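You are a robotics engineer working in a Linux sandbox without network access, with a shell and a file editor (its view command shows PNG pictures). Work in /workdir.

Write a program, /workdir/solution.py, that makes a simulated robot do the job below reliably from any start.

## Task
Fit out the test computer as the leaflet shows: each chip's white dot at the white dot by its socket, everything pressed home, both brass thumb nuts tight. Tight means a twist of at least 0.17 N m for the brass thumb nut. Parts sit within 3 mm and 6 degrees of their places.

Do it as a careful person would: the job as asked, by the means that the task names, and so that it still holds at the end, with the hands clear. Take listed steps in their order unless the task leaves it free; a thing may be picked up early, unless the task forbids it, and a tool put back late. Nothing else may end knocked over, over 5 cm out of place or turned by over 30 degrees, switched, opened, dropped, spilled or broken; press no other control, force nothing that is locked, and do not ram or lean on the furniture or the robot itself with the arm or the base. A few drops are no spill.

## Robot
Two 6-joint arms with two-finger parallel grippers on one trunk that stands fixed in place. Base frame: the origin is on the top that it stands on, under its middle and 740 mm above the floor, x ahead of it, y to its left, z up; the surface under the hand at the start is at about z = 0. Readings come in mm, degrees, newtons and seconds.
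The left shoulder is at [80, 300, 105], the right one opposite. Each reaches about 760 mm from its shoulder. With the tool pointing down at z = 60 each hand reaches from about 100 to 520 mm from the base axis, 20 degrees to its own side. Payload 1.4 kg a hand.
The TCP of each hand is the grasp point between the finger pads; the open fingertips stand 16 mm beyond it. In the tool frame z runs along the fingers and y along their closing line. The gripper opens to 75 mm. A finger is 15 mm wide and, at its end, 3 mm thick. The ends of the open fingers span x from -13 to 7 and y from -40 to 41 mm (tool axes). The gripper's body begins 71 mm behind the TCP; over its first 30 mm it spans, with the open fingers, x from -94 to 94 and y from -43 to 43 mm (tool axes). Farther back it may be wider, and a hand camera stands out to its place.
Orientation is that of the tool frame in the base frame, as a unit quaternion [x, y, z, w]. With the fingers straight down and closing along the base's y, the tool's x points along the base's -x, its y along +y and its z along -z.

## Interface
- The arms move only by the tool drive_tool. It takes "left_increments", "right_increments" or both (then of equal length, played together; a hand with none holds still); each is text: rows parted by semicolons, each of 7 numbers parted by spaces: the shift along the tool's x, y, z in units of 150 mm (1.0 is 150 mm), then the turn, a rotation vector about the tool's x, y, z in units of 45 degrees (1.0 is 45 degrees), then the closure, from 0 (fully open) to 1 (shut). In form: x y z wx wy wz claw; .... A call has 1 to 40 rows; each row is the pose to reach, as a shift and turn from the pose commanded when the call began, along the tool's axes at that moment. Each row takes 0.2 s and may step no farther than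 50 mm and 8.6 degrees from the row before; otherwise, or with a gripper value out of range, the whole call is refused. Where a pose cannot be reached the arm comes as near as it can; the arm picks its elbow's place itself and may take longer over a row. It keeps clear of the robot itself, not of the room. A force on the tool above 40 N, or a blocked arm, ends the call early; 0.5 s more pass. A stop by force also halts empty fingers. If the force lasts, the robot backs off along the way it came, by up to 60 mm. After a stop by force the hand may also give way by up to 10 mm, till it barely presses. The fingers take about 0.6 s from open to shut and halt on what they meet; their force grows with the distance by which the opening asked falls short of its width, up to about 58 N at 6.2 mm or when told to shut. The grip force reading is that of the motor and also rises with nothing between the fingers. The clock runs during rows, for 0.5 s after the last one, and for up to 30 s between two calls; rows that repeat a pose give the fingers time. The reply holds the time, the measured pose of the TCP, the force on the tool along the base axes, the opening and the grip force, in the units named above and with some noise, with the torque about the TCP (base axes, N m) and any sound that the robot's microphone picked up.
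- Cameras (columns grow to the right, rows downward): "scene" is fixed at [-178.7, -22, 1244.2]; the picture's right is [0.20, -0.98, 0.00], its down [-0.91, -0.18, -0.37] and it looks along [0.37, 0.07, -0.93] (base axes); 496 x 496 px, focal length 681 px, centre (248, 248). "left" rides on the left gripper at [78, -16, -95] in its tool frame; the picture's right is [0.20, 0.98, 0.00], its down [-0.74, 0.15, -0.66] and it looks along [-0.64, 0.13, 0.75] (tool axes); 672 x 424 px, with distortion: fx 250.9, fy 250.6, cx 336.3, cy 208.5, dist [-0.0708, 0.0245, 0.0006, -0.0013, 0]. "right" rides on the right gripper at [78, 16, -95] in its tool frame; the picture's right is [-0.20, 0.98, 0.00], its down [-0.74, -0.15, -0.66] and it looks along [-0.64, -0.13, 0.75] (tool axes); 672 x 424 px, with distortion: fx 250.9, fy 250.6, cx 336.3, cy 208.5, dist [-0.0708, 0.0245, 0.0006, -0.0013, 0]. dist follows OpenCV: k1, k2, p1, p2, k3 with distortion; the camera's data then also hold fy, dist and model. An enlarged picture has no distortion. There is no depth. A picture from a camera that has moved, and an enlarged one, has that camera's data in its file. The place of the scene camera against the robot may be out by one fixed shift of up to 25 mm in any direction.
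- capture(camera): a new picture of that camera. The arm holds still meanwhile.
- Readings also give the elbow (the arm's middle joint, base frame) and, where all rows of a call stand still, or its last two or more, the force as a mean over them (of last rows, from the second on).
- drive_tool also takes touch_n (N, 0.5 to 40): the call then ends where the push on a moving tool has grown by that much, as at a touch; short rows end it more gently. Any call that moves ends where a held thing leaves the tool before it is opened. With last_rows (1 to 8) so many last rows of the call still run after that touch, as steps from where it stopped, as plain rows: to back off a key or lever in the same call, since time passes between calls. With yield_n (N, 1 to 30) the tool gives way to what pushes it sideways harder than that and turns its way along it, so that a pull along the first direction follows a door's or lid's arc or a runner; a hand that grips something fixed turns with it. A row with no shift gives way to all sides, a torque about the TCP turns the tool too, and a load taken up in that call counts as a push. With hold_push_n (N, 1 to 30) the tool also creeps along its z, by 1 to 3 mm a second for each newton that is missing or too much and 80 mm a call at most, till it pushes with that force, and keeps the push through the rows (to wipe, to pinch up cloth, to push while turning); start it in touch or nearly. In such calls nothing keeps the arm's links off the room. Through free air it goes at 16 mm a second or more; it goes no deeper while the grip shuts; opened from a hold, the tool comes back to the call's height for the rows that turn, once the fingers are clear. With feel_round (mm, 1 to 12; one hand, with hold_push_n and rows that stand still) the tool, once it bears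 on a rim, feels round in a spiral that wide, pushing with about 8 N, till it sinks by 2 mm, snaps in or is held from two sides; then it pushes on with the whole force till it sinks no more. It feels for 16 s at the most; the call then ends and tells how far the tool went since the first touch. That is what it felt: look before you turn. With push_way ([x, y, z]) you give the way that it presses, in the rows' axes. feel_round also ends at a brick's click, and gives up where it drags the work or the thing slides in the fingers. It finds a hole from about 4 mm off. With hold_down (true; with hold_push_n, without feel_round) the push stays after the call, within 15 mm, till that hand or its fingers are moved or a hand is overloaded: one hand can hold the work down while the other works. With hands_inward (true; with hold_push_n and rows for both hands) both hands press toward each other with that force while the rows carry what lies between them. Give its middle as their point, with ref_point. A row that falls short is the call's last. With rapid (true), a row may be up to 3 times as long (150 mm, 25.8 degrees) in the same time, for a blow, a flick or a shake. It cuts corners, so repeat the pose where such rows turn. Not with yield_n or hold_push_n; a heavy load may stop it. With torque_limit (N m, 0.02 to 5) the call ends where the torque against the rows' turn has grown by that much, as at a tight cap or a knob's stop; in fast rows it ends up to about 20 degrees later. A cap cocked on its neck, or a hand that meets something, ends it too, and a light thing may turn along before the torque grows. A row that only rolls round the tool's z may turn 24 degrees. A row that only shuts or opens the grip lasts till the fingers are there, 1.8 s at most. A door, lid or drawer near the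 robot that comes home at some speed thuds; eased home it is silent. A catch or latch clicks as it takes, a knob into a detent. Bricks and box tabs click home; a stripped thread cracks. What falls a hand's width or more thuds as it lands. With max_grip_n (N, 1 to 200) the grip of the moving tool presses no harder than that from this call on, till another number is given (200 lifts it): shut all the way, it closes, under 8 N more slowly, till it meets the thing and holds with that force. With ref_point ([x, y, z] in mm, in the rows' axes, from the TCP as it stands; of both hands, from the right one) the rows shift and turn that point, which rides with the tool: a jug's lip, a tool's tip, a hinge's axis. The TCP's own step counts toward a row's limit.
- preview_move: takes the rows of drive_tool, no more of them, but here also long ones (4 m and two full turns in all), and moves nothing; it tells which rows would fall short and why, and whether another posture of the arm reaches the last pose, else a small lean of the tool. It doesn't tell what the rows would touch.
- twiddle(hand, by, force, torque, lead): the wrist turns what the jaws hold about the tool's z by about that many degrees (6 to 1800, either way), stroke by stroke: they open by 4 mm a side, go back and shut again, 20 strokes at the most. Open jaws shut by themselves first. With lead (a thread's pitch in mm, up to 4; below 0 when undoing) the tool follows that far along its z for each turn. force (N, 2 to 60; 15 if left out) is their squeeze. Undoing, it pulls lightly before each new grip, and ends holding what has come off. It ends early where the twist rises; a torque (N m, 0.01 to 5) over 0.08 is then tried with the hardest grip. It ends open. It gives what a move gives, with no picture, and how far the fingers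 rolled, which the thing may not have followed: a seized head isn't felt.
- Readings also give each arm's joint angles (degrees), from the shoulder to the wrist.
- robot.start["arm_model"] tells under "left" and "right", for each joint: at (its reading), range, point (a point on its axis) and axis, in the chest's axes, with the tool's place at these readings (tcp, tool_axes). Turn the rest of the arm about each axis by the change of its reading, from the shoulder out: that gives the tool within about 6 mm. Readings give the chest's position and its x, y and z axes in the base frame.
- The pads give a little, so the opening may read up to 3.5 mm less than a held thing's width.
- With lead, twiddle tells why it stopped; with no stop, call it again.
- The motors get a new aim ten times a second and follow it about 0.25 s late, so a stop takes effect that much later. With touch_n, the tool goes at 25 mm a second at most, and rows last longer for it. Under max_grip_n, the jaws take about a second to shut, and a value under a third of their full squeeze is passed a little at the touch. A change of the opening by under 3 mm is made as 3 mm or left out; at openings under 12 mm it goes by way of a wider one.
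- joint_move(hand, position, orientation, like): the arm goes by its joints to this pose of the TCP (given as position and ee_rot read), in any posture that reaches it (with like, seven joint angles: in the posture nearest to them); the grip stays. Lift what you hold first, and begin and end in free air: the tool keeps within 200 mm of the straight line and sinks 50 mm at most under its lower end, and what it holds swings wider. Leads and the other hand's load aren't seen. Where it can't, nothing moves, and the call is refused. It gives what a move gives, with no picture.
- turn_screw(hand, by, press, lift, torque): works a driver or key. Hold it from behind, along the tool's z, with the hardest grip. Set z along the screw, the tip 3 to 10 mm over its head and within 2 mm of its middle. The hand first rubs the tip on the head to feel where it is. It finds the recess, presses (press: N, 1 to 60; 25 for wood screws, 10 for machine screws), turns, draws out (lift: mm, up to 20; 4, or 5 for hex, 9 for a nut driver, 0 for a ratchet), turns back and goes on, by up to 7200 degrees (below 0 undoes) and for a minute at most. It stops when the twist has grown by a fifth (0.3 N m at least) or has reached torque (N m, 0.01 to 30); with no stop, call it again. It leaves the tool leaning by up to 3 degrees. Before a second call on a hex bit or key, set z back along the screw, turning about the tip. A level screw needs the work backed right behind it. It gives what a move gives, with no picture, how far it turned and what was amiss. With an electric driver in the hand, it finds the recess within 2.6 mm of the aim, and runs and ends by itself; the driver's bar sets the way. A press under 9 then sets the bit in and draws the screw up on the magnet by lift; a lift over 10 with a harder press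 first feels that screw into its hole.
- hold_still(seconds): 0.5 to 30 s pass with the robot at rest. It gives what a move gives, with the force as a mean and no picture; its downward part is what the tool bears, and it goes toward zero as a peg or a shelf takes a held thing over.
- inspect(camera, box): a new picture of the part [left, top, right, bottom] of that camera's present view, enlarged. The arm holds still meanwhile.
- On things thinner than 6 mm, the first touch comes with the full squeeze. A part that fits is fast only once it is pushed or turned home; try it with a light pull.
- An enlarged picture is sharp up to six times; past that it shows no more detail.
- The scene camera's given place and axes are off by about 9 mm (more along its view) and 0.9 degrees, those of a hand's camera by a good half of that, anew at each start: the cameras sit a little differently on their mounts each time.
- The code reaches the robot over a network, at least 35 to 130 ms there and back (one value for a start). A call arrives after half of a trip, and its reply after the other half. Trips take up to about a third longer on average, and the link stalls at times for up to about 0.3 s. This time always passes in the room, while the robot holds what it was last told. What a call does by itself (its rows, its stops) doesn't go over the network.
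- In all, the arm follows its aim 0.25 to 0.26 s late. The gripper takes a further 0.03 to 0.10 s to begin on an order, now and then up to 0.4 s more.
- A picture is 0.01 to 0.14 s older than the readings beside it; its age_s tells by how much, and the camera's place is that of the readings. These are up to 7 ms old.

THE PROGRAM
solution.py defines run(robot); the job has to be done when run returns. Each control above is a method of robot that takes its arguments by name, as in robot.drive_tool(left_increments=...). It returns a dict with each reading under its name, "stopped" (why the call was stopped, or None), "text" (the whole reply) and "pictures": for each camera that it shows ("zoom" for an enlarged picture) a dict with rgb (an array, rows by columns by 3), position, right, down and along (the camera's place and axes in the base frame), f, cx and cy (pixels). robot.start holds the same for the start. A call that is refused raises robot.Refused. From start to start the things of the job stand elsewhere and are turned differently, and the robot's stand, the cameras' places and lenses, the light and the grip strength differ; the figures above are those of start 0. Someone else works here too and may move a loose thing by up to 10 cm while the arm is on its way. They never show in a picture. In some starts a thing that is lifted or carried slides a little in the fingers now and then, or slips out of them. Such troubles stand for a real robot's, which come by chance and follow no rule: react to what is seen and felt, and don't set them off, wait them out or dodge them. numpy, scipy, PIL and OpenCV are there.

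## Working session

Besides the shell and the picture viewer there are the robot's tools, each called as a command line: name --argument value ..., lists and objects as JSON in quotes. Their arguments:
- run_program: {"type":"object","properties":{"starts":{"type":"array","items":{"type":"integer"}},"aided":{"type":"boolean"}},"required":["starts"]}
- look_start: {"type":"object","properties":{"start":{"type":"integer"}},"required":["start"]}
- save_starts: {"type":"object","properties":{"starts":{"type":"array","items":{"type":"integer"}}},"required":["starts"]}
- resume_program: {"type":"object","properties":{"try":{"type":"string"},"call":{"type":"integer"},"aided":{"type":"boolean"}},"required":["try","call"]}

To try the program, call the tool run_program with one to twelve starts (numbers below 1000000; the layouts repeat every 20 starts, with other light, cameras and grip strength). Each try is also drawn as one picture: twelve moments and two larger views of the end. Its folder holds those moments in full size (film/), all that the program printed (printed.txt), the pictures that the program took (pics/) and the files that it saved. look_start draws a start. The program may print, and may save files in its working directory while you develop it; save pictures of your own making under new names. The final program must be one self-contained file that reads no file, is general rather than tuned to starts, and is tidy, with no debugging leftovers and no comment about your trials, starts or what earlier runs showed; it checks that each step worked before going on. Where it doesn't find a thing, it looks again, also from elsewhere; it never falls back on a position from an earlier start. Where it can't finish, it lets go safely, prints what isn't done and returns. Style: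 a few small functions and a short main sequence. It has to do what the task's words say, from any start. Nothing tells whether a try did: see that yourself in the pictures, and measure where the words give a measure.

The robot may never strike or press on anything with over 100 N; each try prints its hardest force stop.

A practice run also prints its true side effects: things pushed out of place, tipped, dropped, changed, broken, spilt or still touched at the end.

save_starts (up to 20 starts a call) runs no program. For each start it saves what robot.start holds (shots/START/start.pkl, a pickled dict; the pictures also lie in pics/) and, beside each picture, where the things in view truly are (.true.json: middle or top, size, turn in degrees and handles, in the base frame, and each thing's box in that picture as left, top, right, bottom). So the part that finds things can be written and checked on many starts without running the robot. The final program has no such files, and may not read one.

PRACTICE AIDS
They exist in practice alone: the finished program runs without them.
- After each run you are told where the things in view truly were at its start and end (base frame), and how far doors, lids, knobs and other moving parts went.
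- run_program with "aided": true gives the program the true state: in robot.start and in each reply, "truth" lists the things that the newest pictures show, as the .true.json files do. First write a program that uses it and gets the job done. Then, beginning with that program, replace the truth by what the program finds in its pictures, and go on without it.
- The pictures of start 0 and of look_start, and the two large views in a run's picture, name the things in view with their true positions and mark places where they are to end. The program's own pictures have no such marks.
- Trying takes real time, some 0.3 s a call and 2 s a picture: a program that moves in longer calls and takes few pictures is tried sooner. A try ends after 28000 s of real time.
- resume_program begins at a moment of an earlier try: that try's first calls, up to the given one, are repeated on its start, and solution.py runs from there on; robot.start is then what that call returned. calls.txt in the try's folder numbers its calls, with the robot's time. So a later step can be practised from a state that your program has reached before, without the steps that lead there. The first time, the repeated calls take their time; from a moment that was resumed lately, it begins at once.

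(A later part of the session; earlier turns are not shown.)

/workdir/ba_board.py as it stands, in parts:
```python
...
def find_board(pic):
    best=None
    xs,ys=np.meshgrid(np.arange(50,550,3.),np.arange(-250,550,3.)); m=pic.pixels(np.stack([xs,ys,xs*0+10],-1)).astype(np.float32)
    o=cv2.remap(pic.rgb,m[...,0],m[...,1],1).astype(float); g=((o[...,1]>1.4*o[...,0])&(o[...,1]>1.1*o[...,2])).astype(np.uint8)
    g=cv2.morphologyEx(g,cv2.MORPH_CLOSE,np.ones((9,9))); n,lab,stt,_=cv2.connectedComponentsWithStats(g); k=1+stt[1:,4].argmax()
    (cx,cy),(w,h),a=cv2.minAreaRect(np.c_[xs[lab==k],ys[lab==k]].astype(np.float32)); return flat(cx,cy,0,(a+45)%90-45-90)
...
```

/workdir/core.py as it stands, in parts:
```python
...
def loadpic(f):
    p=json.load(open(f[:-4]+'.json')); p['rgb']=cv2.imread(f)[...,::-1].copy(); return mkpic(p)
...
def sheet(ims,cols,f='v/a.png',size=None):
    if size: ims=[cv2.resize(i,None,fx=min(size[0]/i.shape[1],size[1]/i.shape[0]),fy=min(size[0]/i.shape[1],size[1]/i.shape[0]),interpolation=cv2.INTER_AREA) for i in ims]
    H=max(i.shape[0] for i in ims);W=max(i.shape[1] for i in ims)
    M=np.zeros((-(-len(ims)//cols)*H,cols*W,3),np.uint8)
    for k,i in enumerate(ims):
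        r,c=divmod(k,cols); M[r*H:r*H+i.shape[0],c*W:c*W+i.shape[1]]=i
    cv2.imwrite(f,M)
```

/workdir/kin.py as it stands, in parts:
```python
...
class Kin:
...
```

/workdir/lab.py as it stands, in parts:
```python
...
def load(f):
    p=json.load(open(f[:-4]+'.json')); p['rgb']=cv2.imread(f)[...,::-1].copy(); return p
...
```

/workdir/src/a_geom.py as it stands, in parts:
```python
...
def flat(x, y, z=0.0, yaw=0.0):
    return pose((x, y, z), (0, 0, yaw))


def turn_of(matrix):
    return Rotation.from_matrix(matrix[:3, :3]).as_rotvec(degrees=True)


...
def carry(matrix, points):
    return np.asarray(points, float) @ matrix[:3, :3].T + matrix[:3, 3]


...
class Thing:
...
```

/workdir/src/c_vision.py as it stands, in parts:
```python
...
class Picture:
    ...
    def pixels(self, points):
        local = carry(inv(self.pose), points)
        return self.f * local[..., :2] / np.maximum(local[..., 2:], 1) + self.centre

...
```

View /workdir/start0/pics/000_scene.png

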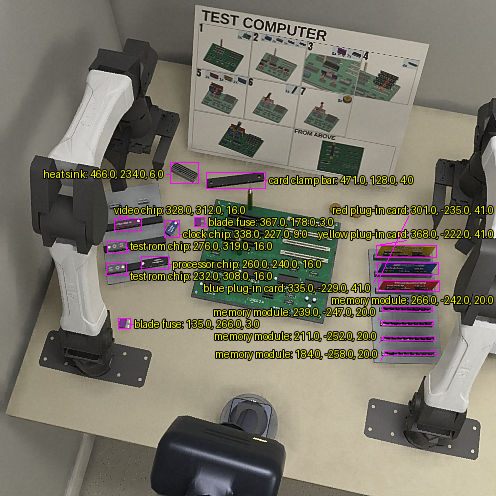

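```bash
cd /workdir; cat mont.py; ls v runs runs/007_start6 runs/007_start6/pics; cat solution.py; python3 - <<'E'
import pickle
am,L=pickle.load(open('runs/007_start6/log.pkl','rb'))
import cv2,numpy as np
from core import *
sheet([l['pic']['rgb'][...,::-1] for l in L[:12]],3,'v/a.png',size=(560,354))
sheet([l['pic']['rgb'][...,::-1] for l in L[12:]],3,'v/b.png',size=(560,354))
print(am['left'])
E
```

```text
import sys,cv2,numpy as np
out,cols=sys.argv[1],int(sys.argv[2]); fs=sys.argv[3:]
sc=1.0
if fs[0].startswith('x'): sc=float(fs[0][1:]); fs=fs[1:]
ims=[cv2.imread(f) for f in fs]
ims=[cv2.resize(i,None,fx=sc,fy=sc,interpolation=cv2.INTER_AREA if sc<1 else cv2.INTER_CUBIC) for i in ims]
H=max(i.shape[0] for i in ims);W=max(i.shape[1] for i in ims)
rows=-(-len(ims)//cols)
M=np.zeros((rows*H,cols*W,3),np.uint8)
for k,(i,f) in enumerate(zip(ims,fs)):
    r,c=divmod(k,cols); M[r*H:r*H+i.shape[0],c*W:c*W+i.shape[1]]=i
    cv2.putText(M,f.split('/')[-1][:-4],(c*W+3,r*H+12),0,0.45,(0,0,255),1)
cv2.imwrite(out,M)
runs:
002_start1
003_start0
004_start0
005_start16
005_start6
005_start9
006_start6
007_start6
008_start9
009_start13
009_start6

runs/007_start6:
calls.txt
film
film.png
log.pkl
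log.txt
pics
printed.txt
solution.py

runs/007_start6/pics:
000_left.json
000_left.png
000_right.json
000_right.png
000_scene.json
000_scene.png
003_zoom.json
003_zoom.png
008_zoom.json
008_zoom.png
012_zoom.json
012_zoom.png
017_zoom.json
017_zoom.png
022_zoom.json
022_zoom.png
027_zoom.json
027_zoom.png
032_zoom.json
032_zoom.png
037_zoom.json
037_zoom.png
042_zoom.json
042_zoom.png
047_zoom.json
047_zoom.png
052_zoom.json
052_zoom.png
057_zoom.json
057_zoom.png
062_zoom.json
062_zoom.png
067_zoom.json
067_zoom.png
073_zoom.json
073_zoom.png
078_zoom.json
078_zoom.png
083_zoom.json
083_zoom.png
087_zoom.json
087_zoom.png
092_zoom.json
092_zoom.png
097_zoom.json
097_zoom.png
102_zoom.json
102_zoom.png
106_zoom.json
106_zoom.png
111_zoom.json
111_zoom.png
112_zoom.json
112_zoom.png
114_zoom.json
114_zoom.png
115_zoom.json
115_zoom.png
117_zoom.json
117_zoom.png
118_zoom.json
118_zoom.png
120_zoom.json
120_zoom.png
121_zoom.json
121_zoom.png
125_zoom.json
125_zoom.png
126_zoom.json
126_zoom.png
128_zoom.json
128_zoom.png
129_zoom.json
129_zoom.png
131_zoom.json
131_zoom.png
132_zoom.json
132_zoom.png
134_zoom.json
134_zoom.png
135_zoom.json
135_zoom.png

v:
a.png
b.png
m0.png
m12.png
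m18.png
m6.png
import sys; sys.path.insert(0,'/workdir')
from lab import *
def run(robot):
    for h,sg in (('left',1),('right',-1)):
        A=Arm(robot,h)
        A.travel(tool([300,sg*300,160],0,10,0)); A.travel(tool([150,sg*150,130],-sg*100)); A.line(tool([130,sg*150,70],-sg*110))
        for c in (0,0.3,0.6,0.8,0.93,1):
            A.claw=c; A.line(A.cmd,hold=5); A.snap('fingers',[160,130,512,352])
        A.line(tool([150,sg*150,130],-sg*100)); A.travel(tool([300,sg*300,160],0,10,0))
    save(robot)
{'at': [0.38, 25.17, 0.0, 75.62, 80.12, 89.7, 0.34], 'range': [[-148.0, 173.0], [-88.0, 118.0], [0.0, 0.0], [2.0, 175.0], [-88.0, 88.0], [2.0, 178.0], [-118.0, 118.0]], 'point': [[60.0, 300.0, -40.9], [80.0, 299.8, 0.0], [80.0, 299.8, 0.0], [192.3, 299.1, 239.0], [444.2, 297.4, 252.1], [482.5, 297.2, 177.5], [442.4, 297.3, 142.8]], 'axis': [[0.0, 0.0, -1.0], [0.0066, 1.0, 0.0], [0.0, 0.0, 0.0], [0.0066, 1.0, 0.0], [0.0066, 1.0, 0.0], [0.9999, -0.0066, -0.0157], [0.0158, 0.0052, 0.9999]], 'slides': [False, False, False, False, False, False, False], 'tcp': [396.4, 296.6, 12.5], 'tool_axes': [[-0.9999, 0.0006, 0.0158], [0.0005, 1.0, -0.0052], [-0.0158, -0.0052, -0.9999]]}
```

View /workdir/v/a.png

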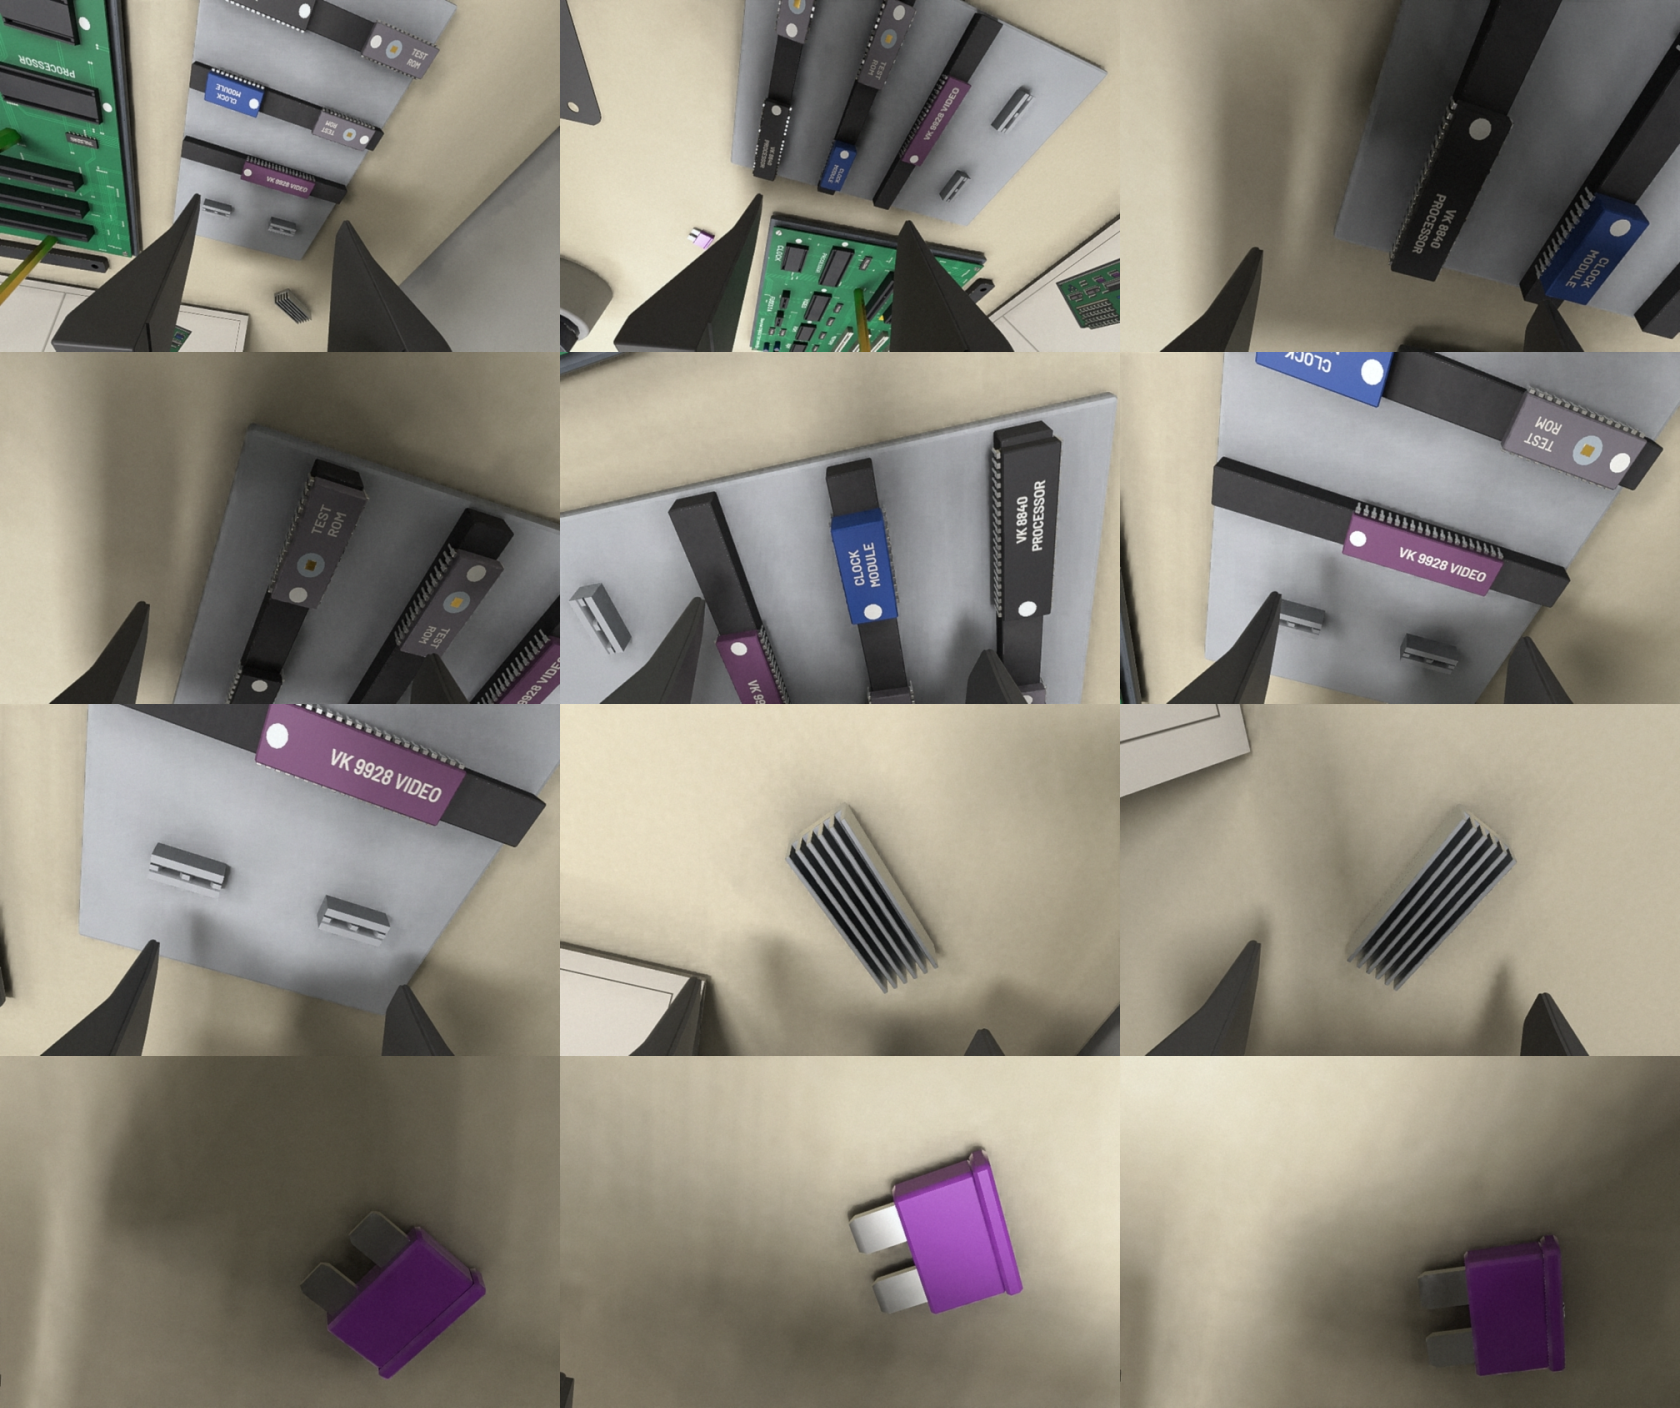

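View /workdir/v/b.png

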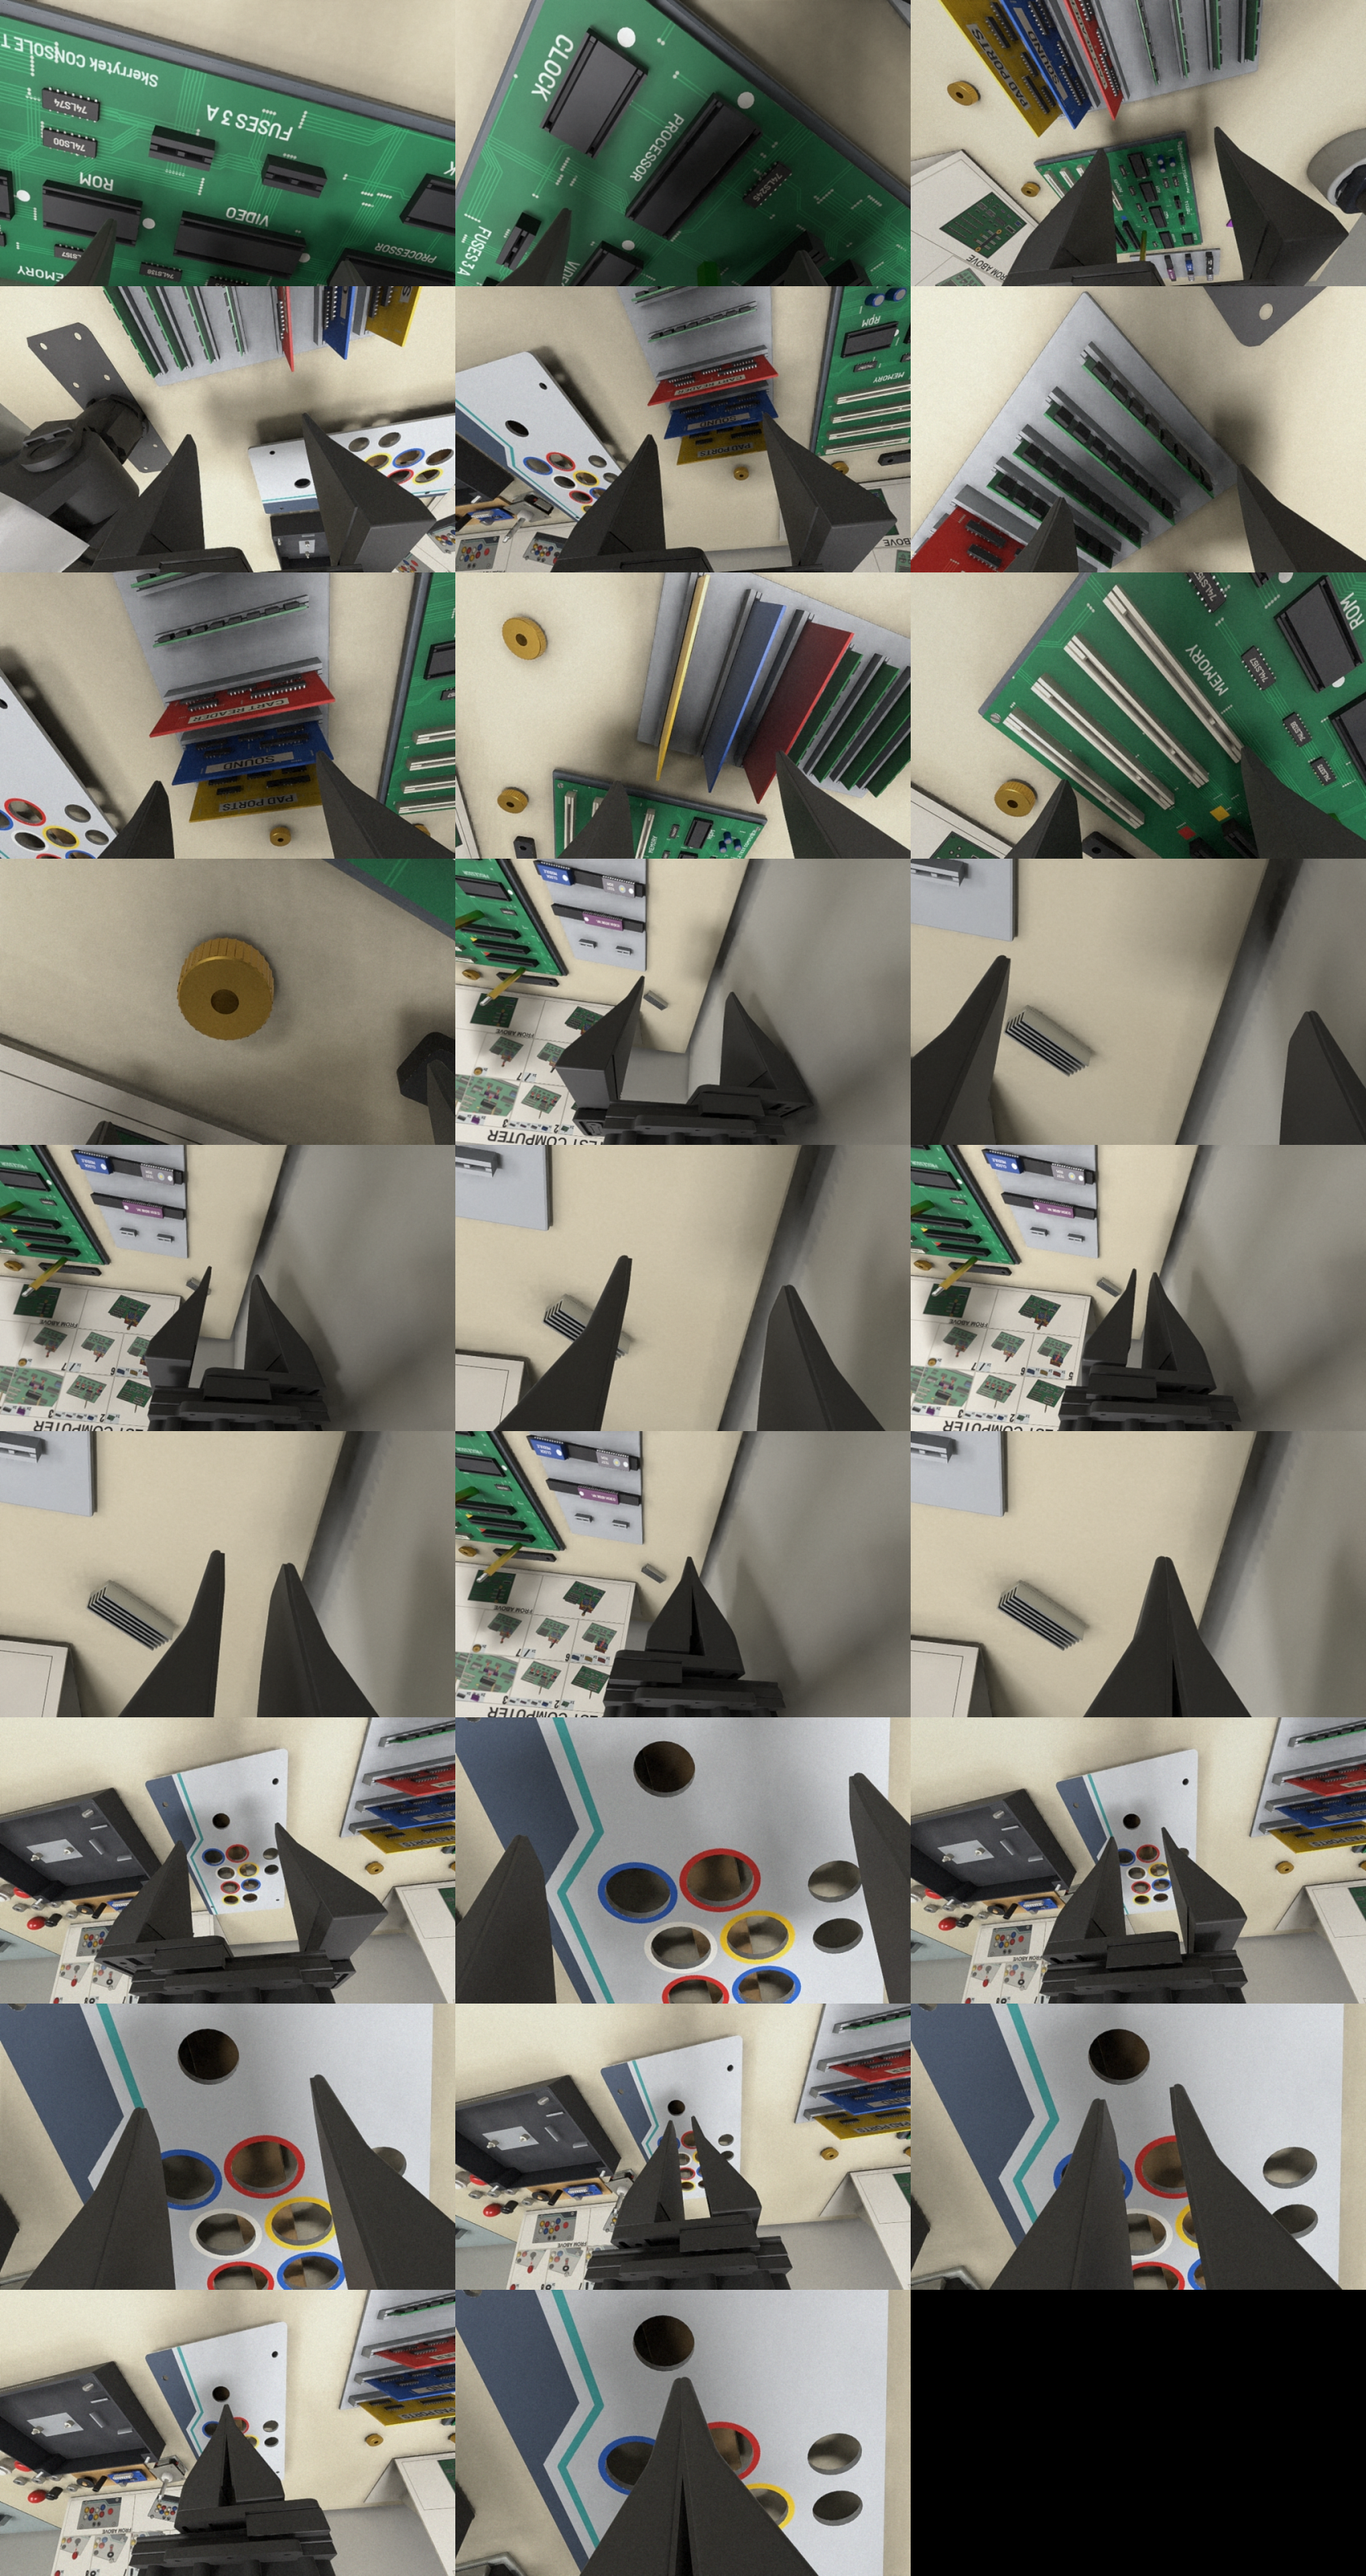

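```bash
cd /workdir; cat truths.py; cat runs/007_start6/pics/003_zoom.json; python3 - <<'E'
import pickle,json
s=pickle.load(open('shots/6/start.pkl','rb'))
for k,v in s.items():
    if k not in('pictures','arm_model','text'): print(k,v)
print(json.load(open('shots/6/pics/000_scene.true.json')))
E
sed -n 1,30p ba_board.py | cut -c1-260
```

```text
import json
allt={}
for i in range(20):
    seen={}
    for c in ['scene','left','right']:
        for t in json.load(open(f'shots/{i}/pics/000_{c}.true.json'))['things']:
            seen[(t['name'],tuple(t['centre']))]=t
    allt[i]=list(seen.values())
names=sorted({t['name'] for v in allt.values() for t in v})
print(names)
for n in names:
    if 'memory' in n or 'blue' in n or 'yellow' in n: continue
    print(n, [t['size'] for v in allt.values() for t in v if t['name']==n][0])
    for i in range(20):
        print('  ',i,' | '.join(f"{[int(x) for x in t['centre']]} y{t['yaw']:.0f} t{t['tilt']}" for t in allt[i] if t['name']==n))
{"position": [208.5, 243.2, 181.3], "right": [-0.2019, 0.9794, -0.004], "down": [0.7358, 0.1544, 0.6594], "along": [0.6464, 0.1301, -0.7518], "f": 319.2, "cx": 315.8, "cy": 279.3, "age_s": 0.027}stopped None
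t 0.0
left_position [396.5, 296.7, 117.6]
left_ee_rot [0.0, 1.0, -0.003, -0.008]
left_force [-0.4, -0.8, -0.4]
left_wrist_torque [-0.04, -0.01, 0.0]
left_grip_width 75.0
left_grasp_force 0.0
left_joint angles [0.4, 25.2, 0.0, 75.6, 80.1, 89.7, 0.3]
left_elbow [192.1, 299.2, 344.1]
right_position [397.5, -297.1, 122.3]
right_ee_rot [0.0, 1.0, 0.002, -0.011]
right_force [0.2, 0.1, -0.1]
right_wrist_torque [-0.02, 0.0, 0.0]
right_grip_width 75.0
right_grasp_force 0.0
right_joint angles [0.4, 25.9, 0.0, 73.5, 81.8, 89.8, 0.4]
right_elbow [195.0, -299.0, 342.0]
chest position [-0.1, -0.2, 104.8]
chest axes [[1.0, 0.0, 0.0], [0.0, 1.0, 0.0], [0.0, 0.0, 1.0]]
{'time_s': 0.0, 'things': [{'name': 'card clamp bar', 'centre': [451.0, 63.0, 4.0], 'size': [18.0, 118.0, 8.0], 'yaw': 2.0, 'tilt': 0, 'foot_top_z': [0.0, 8.0], 'box': [200, 114, 263, 126]}, {'name': 'processor chip', 'centre': [203.0, 226.0, 16.0], 'size': [51.0, 16.0, 8.0], 'yaw': -93.0, 'tilt': 0, 'foot_top_z': [12.0, 20.0], 'box': [119, 241, 148, 252]}, {'name': 'video chip', 'centre': [295.0, 262.0, 16.0], 'size': [51.0, 16.0, 8.0], 'yaw': 87.0, 'tilt': 0, 'foot_top_z': [12.0, 20.0], 'box': [102, 189, 132, 201]}, {'name': 'test rom chip', 'centre': [207.0, 300.0, 16.0], 'size': [36.0, 16.0, 8.0], 'yaw': 87.0, 'tilt': 0, 'foot_top_z': [12.0, 20.0], 'box': [82, 237, 103, 248]}, {'name': 'test rom chip', 'centre': [251.0, 290.0, 16.0], 'size': [36.0, 16.0, 8.0], 'yaw': -93.0, 'tilt': 0, 'foot_top_z': [12.0, 20.0], 'box': [89, 213, 110, 223]}, {'name': 'clock chip', 'centre': [248.0, 222.0, 18.0], 'size': [30.0, 16.0, 13.0], 'yaw': -93.0, 'tilt': 0, 'foot_top_z': [12.0, 25.0], 'box': [127, 217, 146, 227]}, {'name': 'heat sink', 'centre': [459.0, 330.0, 6.0], 'size': [54.0, 19.0, 13.0], 'yaw': 49.0, 'tilt': 0, 'foot_top_z':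 [0.0, 13.0], 'box': [83, 106, 103, 122]}, {'name': 'blade fuse', 'centre': [147.0, 27.0, 3.0], 'size': [19.0, 5.0, 19.0], 'yaw': 143.0, 'tilt': 90, 'foot_top_z': [0.0, 5.0], 'box': [235, 276, 249, 289]}, {'name': 'blade fuse', 'centre': [151.0, 112.0, 3.0], 'size': [19.0, 5.0, 19.0], 'yaw': 65.0, 'tilt': 90, 'foot_top_z': [0.0, 5.0], 'box': [190, 272, 203, 285]}, {'name': 'memory module', 'centre': [146.0, -208.0, 20.0], 'size': [89.0, 4.0, 24.0], 'yaw': -89.0, 'tilt': 2, 'foot_top_z': [7.0, 32.0], 'box': [349, 288, 401, 292]}, {'name': 'memory module', 'centre': [174.0, -208.0, 20.0], 'size': [89.0, 4.0, 24.0], 'yaw': -89.0, 'tilt': 2, 'foot_top_z': [7.0, 32.0], 'box': [350, 272, 401, 277]}, {'name': 'memory module', 'centre': [202.0, -208.0, 20.0], 'size': [89.0, 4.0, 24.0], 'yaw': -89.0, 'tilt': 2, 'foot_top_z': [7.0, 32.0], 'box': [349, 257, 401, 261]}, {'name': 'memory module', 'centre': [230.0, -208.0, 20.0], 'size': [89.0, 4.0, 24.0], 'yaw': -89.0, 'tilt': 2, 'foot_top_z': [7.0, 32.0], 'box': [350, 241, 402, 246]}, {'name': 'blue plug-in card', 'centre': [300.0, -207.0, 41.0], 'size': [100.0, 4.0, 68.0], 'yaw': -89.0, 'tilt': 1, 'foot_top_z': [7.0, 75.0], 'box': [348, 198, 413, 206]}, {'name': 'yellow plug-in card', 'centre': [334.0, -207.0, 41.0], 'size': [100.0, 4.0, 68.0], 'yaw': -89.0, 'tilt': 1, 'foot_top_z': [7.0, 75.0], 'box': [349, 178, 413, 188]}, {'name': 'red plug-in card', 'centre': [266.0, -207.0, 41.0], 'size': [100.0, 4.0, 68.0], 'yaw': -89.0, 'tilt': 1, 'foot_top_z': [7.0, 75.0], 'box': [348, 217, 412, 225]}]}
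from ba import *
def board(P):
    PCB=13.6; sc=P('scale',0,0.001)
    S=[(x+P('sdx',0),y+P('sdy',0),P(f'sl{l}',l)) for i,(x,y,l) in enumerate(SOCKETS)]
    return ([box(0,0,P('b0',0),P('b1',8),P('bl',254),P('bw',210),SLATE),box(0,0,P('p0',12),PCB,P('L',246),P('W',202),GREEN)]
    +[box(x,y,PCB,P('sh',18.7),l,P('sw',19.4),BLACK) for x,y,l in S]
    +[drum(x-l/2-P('do',3.8),y+P('dy',0),PCB,PCB+.1,P('dd',5.2),WHITE) for x,y,l in S]
    +[box(x+P('fdx',0),P('fy',-76),PCB,P('fh',23),P('fl',22),P('fw',8),BLACK) for x in (-26,16)]
    +[box(P('mx',68),P('my',14)+24*k,PCB,P('mh',21.5),P('ml',92.3),P('mw',7.6),WHITE) for k in range(4)]
    +[box(P('cx',-55),P('cy',20)+26*k,PCB,P('ch',25.4),P('cl',78),P('cw',9),BLACK) for k in range(3)]
    +[box(-8,20+26*k,PCB,PCB+.1,P('ql',10),P('qw',8),c) for k,c in enumerate((BLUE,YELLOW,RED))]
    +[box(x,y,PCB,P('ih',16),P('il',19),P('iw',6),BLACK) for x,y in ((-100, -12), (-18, -14), (14, -14), (52, -14), (92, -14), (56, -66), (56, -80))]
    +[drum(x,y,PCB,P('kh',25),P('kd',8),(40,60,130)) for x,y in ((88, -68), (102, -68), (95, -82))]
    +[drum(P('px',-55),P(f'py{y}',y),PCB,P('ph',86),P('pd',10),(120,115,35),6) for y in (-3,95)]
    +[drum(P('px',-55),P(f'py{y}',y),P('ph',86),P('th',101),P('td',5.8),STEEL) for y in (-3,95)])
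def find_board(pic):
    best=None
    xs,ys=np.meshgrid(np.arange(50,550,3.),np.arange(-250,550,3.)); m=pic.pixels(np.stack([xs,ys,xs*0+10],-1)).astype(np.float32)
    o=cv2.remap(pic.rgb,m[...,0],m[...,1],1).astype(float); g=((o[...,1]>1.4*o[...,0])&(o[...,1]>1.1*o[...,2])).astype(np.uint8)
    g=cv2.morphologyEx(g,cv2.MORPH_CLOSE,np.ones((9,9))); n,lab,stt,_=cv2.connectedComponentsWithStats(g); k=1+stt[1:,4].argmax()
    (cx,cy),(w,h),a=cv2.minAreaRect(np.c_[xs[lab==k],ys[lab==k]].astype(np.float32)); return flat(cx,cy,0,(a+45)%90-45-90)
if __name__=='__main__':
    views=[]
    for run,idx in (('005_start6',range(1,7)),('005_start16',range(1,7)),('003_start0',[8]),('005_start9',[1,2,3,4,5])):
        pic=loadpic(f'runs/{run}/pics/{idx[0]:03d}_zoom.png'); T=find_board(pic); best=None
        cands=[T] if '9' not in run[-1] else [flat(x,y,0,a) for x in (290,310,330) for y in (0,20,40) for a in (-98,-90,-82)]
        for T in cands:
            th=Thing(BOARD,T)
            for r in (30,12,5): f=fit(pic,[th],[],(10,10,3,.5,.5,4),None,r); th.pose=f.motion@th.pose
            if best is None or f.score>best[0]: best=f.score,th.pose
```

```bash
cd /workdir; python3 mont.py v/a.png 5 x0.72 $(for i in $(seq 0 19); do echo shots/$i/pics/000_scene.png; done)
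```

```text
(no output)
```

View /workdir/v/a.png

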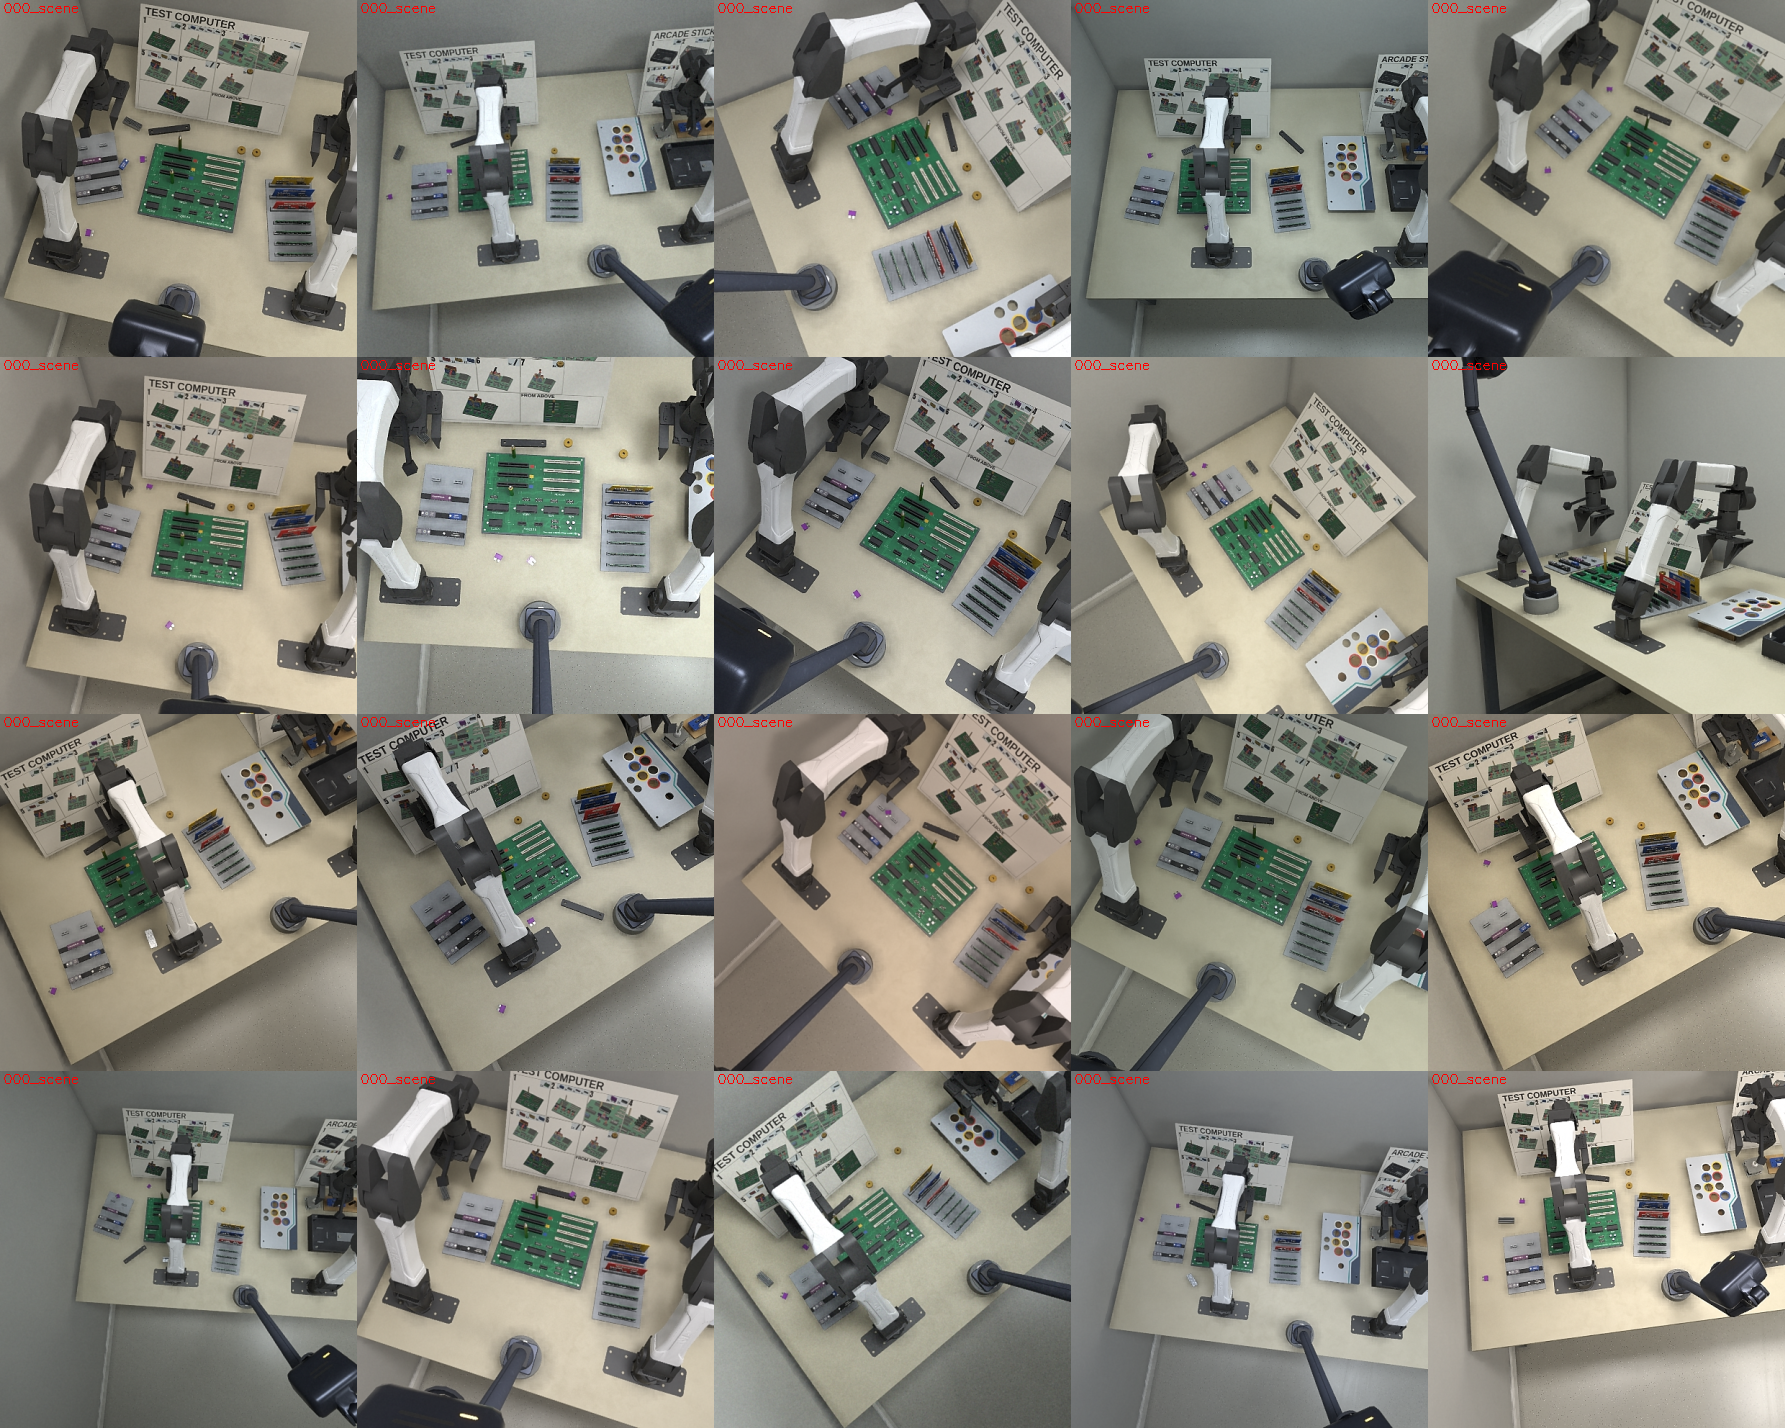

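```bash
cd /workdir; cat > t6.py <<'E'
from core import *
from ba_board import find_board
from kin import Kin
s=pickle.load(open('shots/6/start.pkl','rb')); K=Kin(s,'left')
def fw(q,x):
    a,b,c=np.radians([q[1],q[1]+q[2]-x[5],q[1]+q[2]+q[3]]); r=20+x[0]*np.sin(a)+x[1]*np.sin(b)+x[2]*np.sin(c); z=105+x[0]*np.cos(a)+x[1]*np.cos(b)+x[2]*np.cos(c)
    R=Rotation.from_euler('ZYX',[-q[0],q[1]+q[2]+q[3],90-q[4]],degrees=True)*Rotation.from_euler('Z',-q[5],degrees=True)
    T=np.eye(4);T[:3,:3]=R.as_matrix();T[:3,3]=np.array([60+r*np.cos(np.radians(q[0])),300-r*np.sin(np.radians(q[0])),z])+R.apply([x[3],0,x[4]]);return T
am,L=pickle.load(open('runs/006_start6/log.pkl','rb')); L=[l for l in L if l['h']=='left']
r=least_squares(lambda x:np.concatenate([gap(fw(l['q'],x),l['T']) for l in L]),[264,252,74,44,166,13.7]); print(r.x,r.fun.reshape(-1,6).std(0))
ims=[];cams={}
for i in range(20):
    pic=loadpic(f'shots/{i}/pics/000_scene.png'); T=find_board(pic); best=None
    for dx in (-20,0,20):
      for dy in (-40,0,40):
        th=Thing(BOARD,flat(T[0,3]+dx,T[1,3]+dy,0,-90))
        for r in (20,8): f=fit(pic,[th],[],(10,10,.3,.1,.1,4),None,r); th.pose=f.motion@th.pose
        if best is None or f.score>best[0]: best=f.score,th.pose
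    B=best[1]; cams[i]=(pic,B); print(i,'%.2f'%best[0],B[:3,3].round(),turn_of(B)[2].round(1),end=' | ')
    u,v=np.meshgrid(np.arange(-520,620,2.6),np.arange(420,-400,-2.6)); m=pic.pixels(carry(B,np.stack([u,v,0*u],-1))).astype(np.float32)
    o=cv2.remap(pic.rgb[...,::-1],m[...,0],m[...,1],1)
    for U in (-400,-200,200,400): o[::4,int((U+520)/2.6)]=(0,0,255)
    for V in (200,-200): o[int((420-V)/2.6),::4]=(0,0,255)
    ims.append(o)
pickle.dump({i:B for i,(p,B) in cams.items()},open('boards.pkl','wb'))
sheet([ims[i] for i in (0,1,2,3,5,6,7,8,10,11,12,14,15,16,18,19)],4)
E
python3 t6.py
```

```text
[263.96 252.31  73.91  44.06 166.11  13.71] [0.24 0.2  0.24 0.05 0.06 0.06]
0 0.82 [294.  35.   0.] -90.2 | 1 0.34 [310. 346.  -0.] -90.3 | 2 0.67 [300. 203.   0.] -89.7 | 3 0.42 [319. 324.   0.] -89.4 | 4 0.65 [321.  29.   0.] -88.9 | 5 0.67 [321.   9.  -0.] -91.5 | 6 0.75 [323.  36.   0.] -89.2 | 7 0.83 [298.  46.   0.] -87.6 | 8 0.69 [306. 214.   0.] -89.6 | 9 0.51 [312.  26.  -0.] -88.9 | 10 0.58 [323. 351.   0.] -89.2 | 11 0.53 [279. 138.  -0.] -89.5 | 12 0.56 [304.  15.  -0.] -90.0 | 13 0.73 [315.  46.  -0.] -89.8 | 14 0.38 [322. 295.  -0.] -89.2 | 15 0.38 [324. 320.  -0.] -89.2 | 16 0.62 [308.  28.  -0.] -89.4 | 17 0.47 [325. 187.  -0.] -88.1 | 18 0.32 [323. 349.  -0.] -90.2 | 19 0.47 [292. 293.   0.] -89.8 | 
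```

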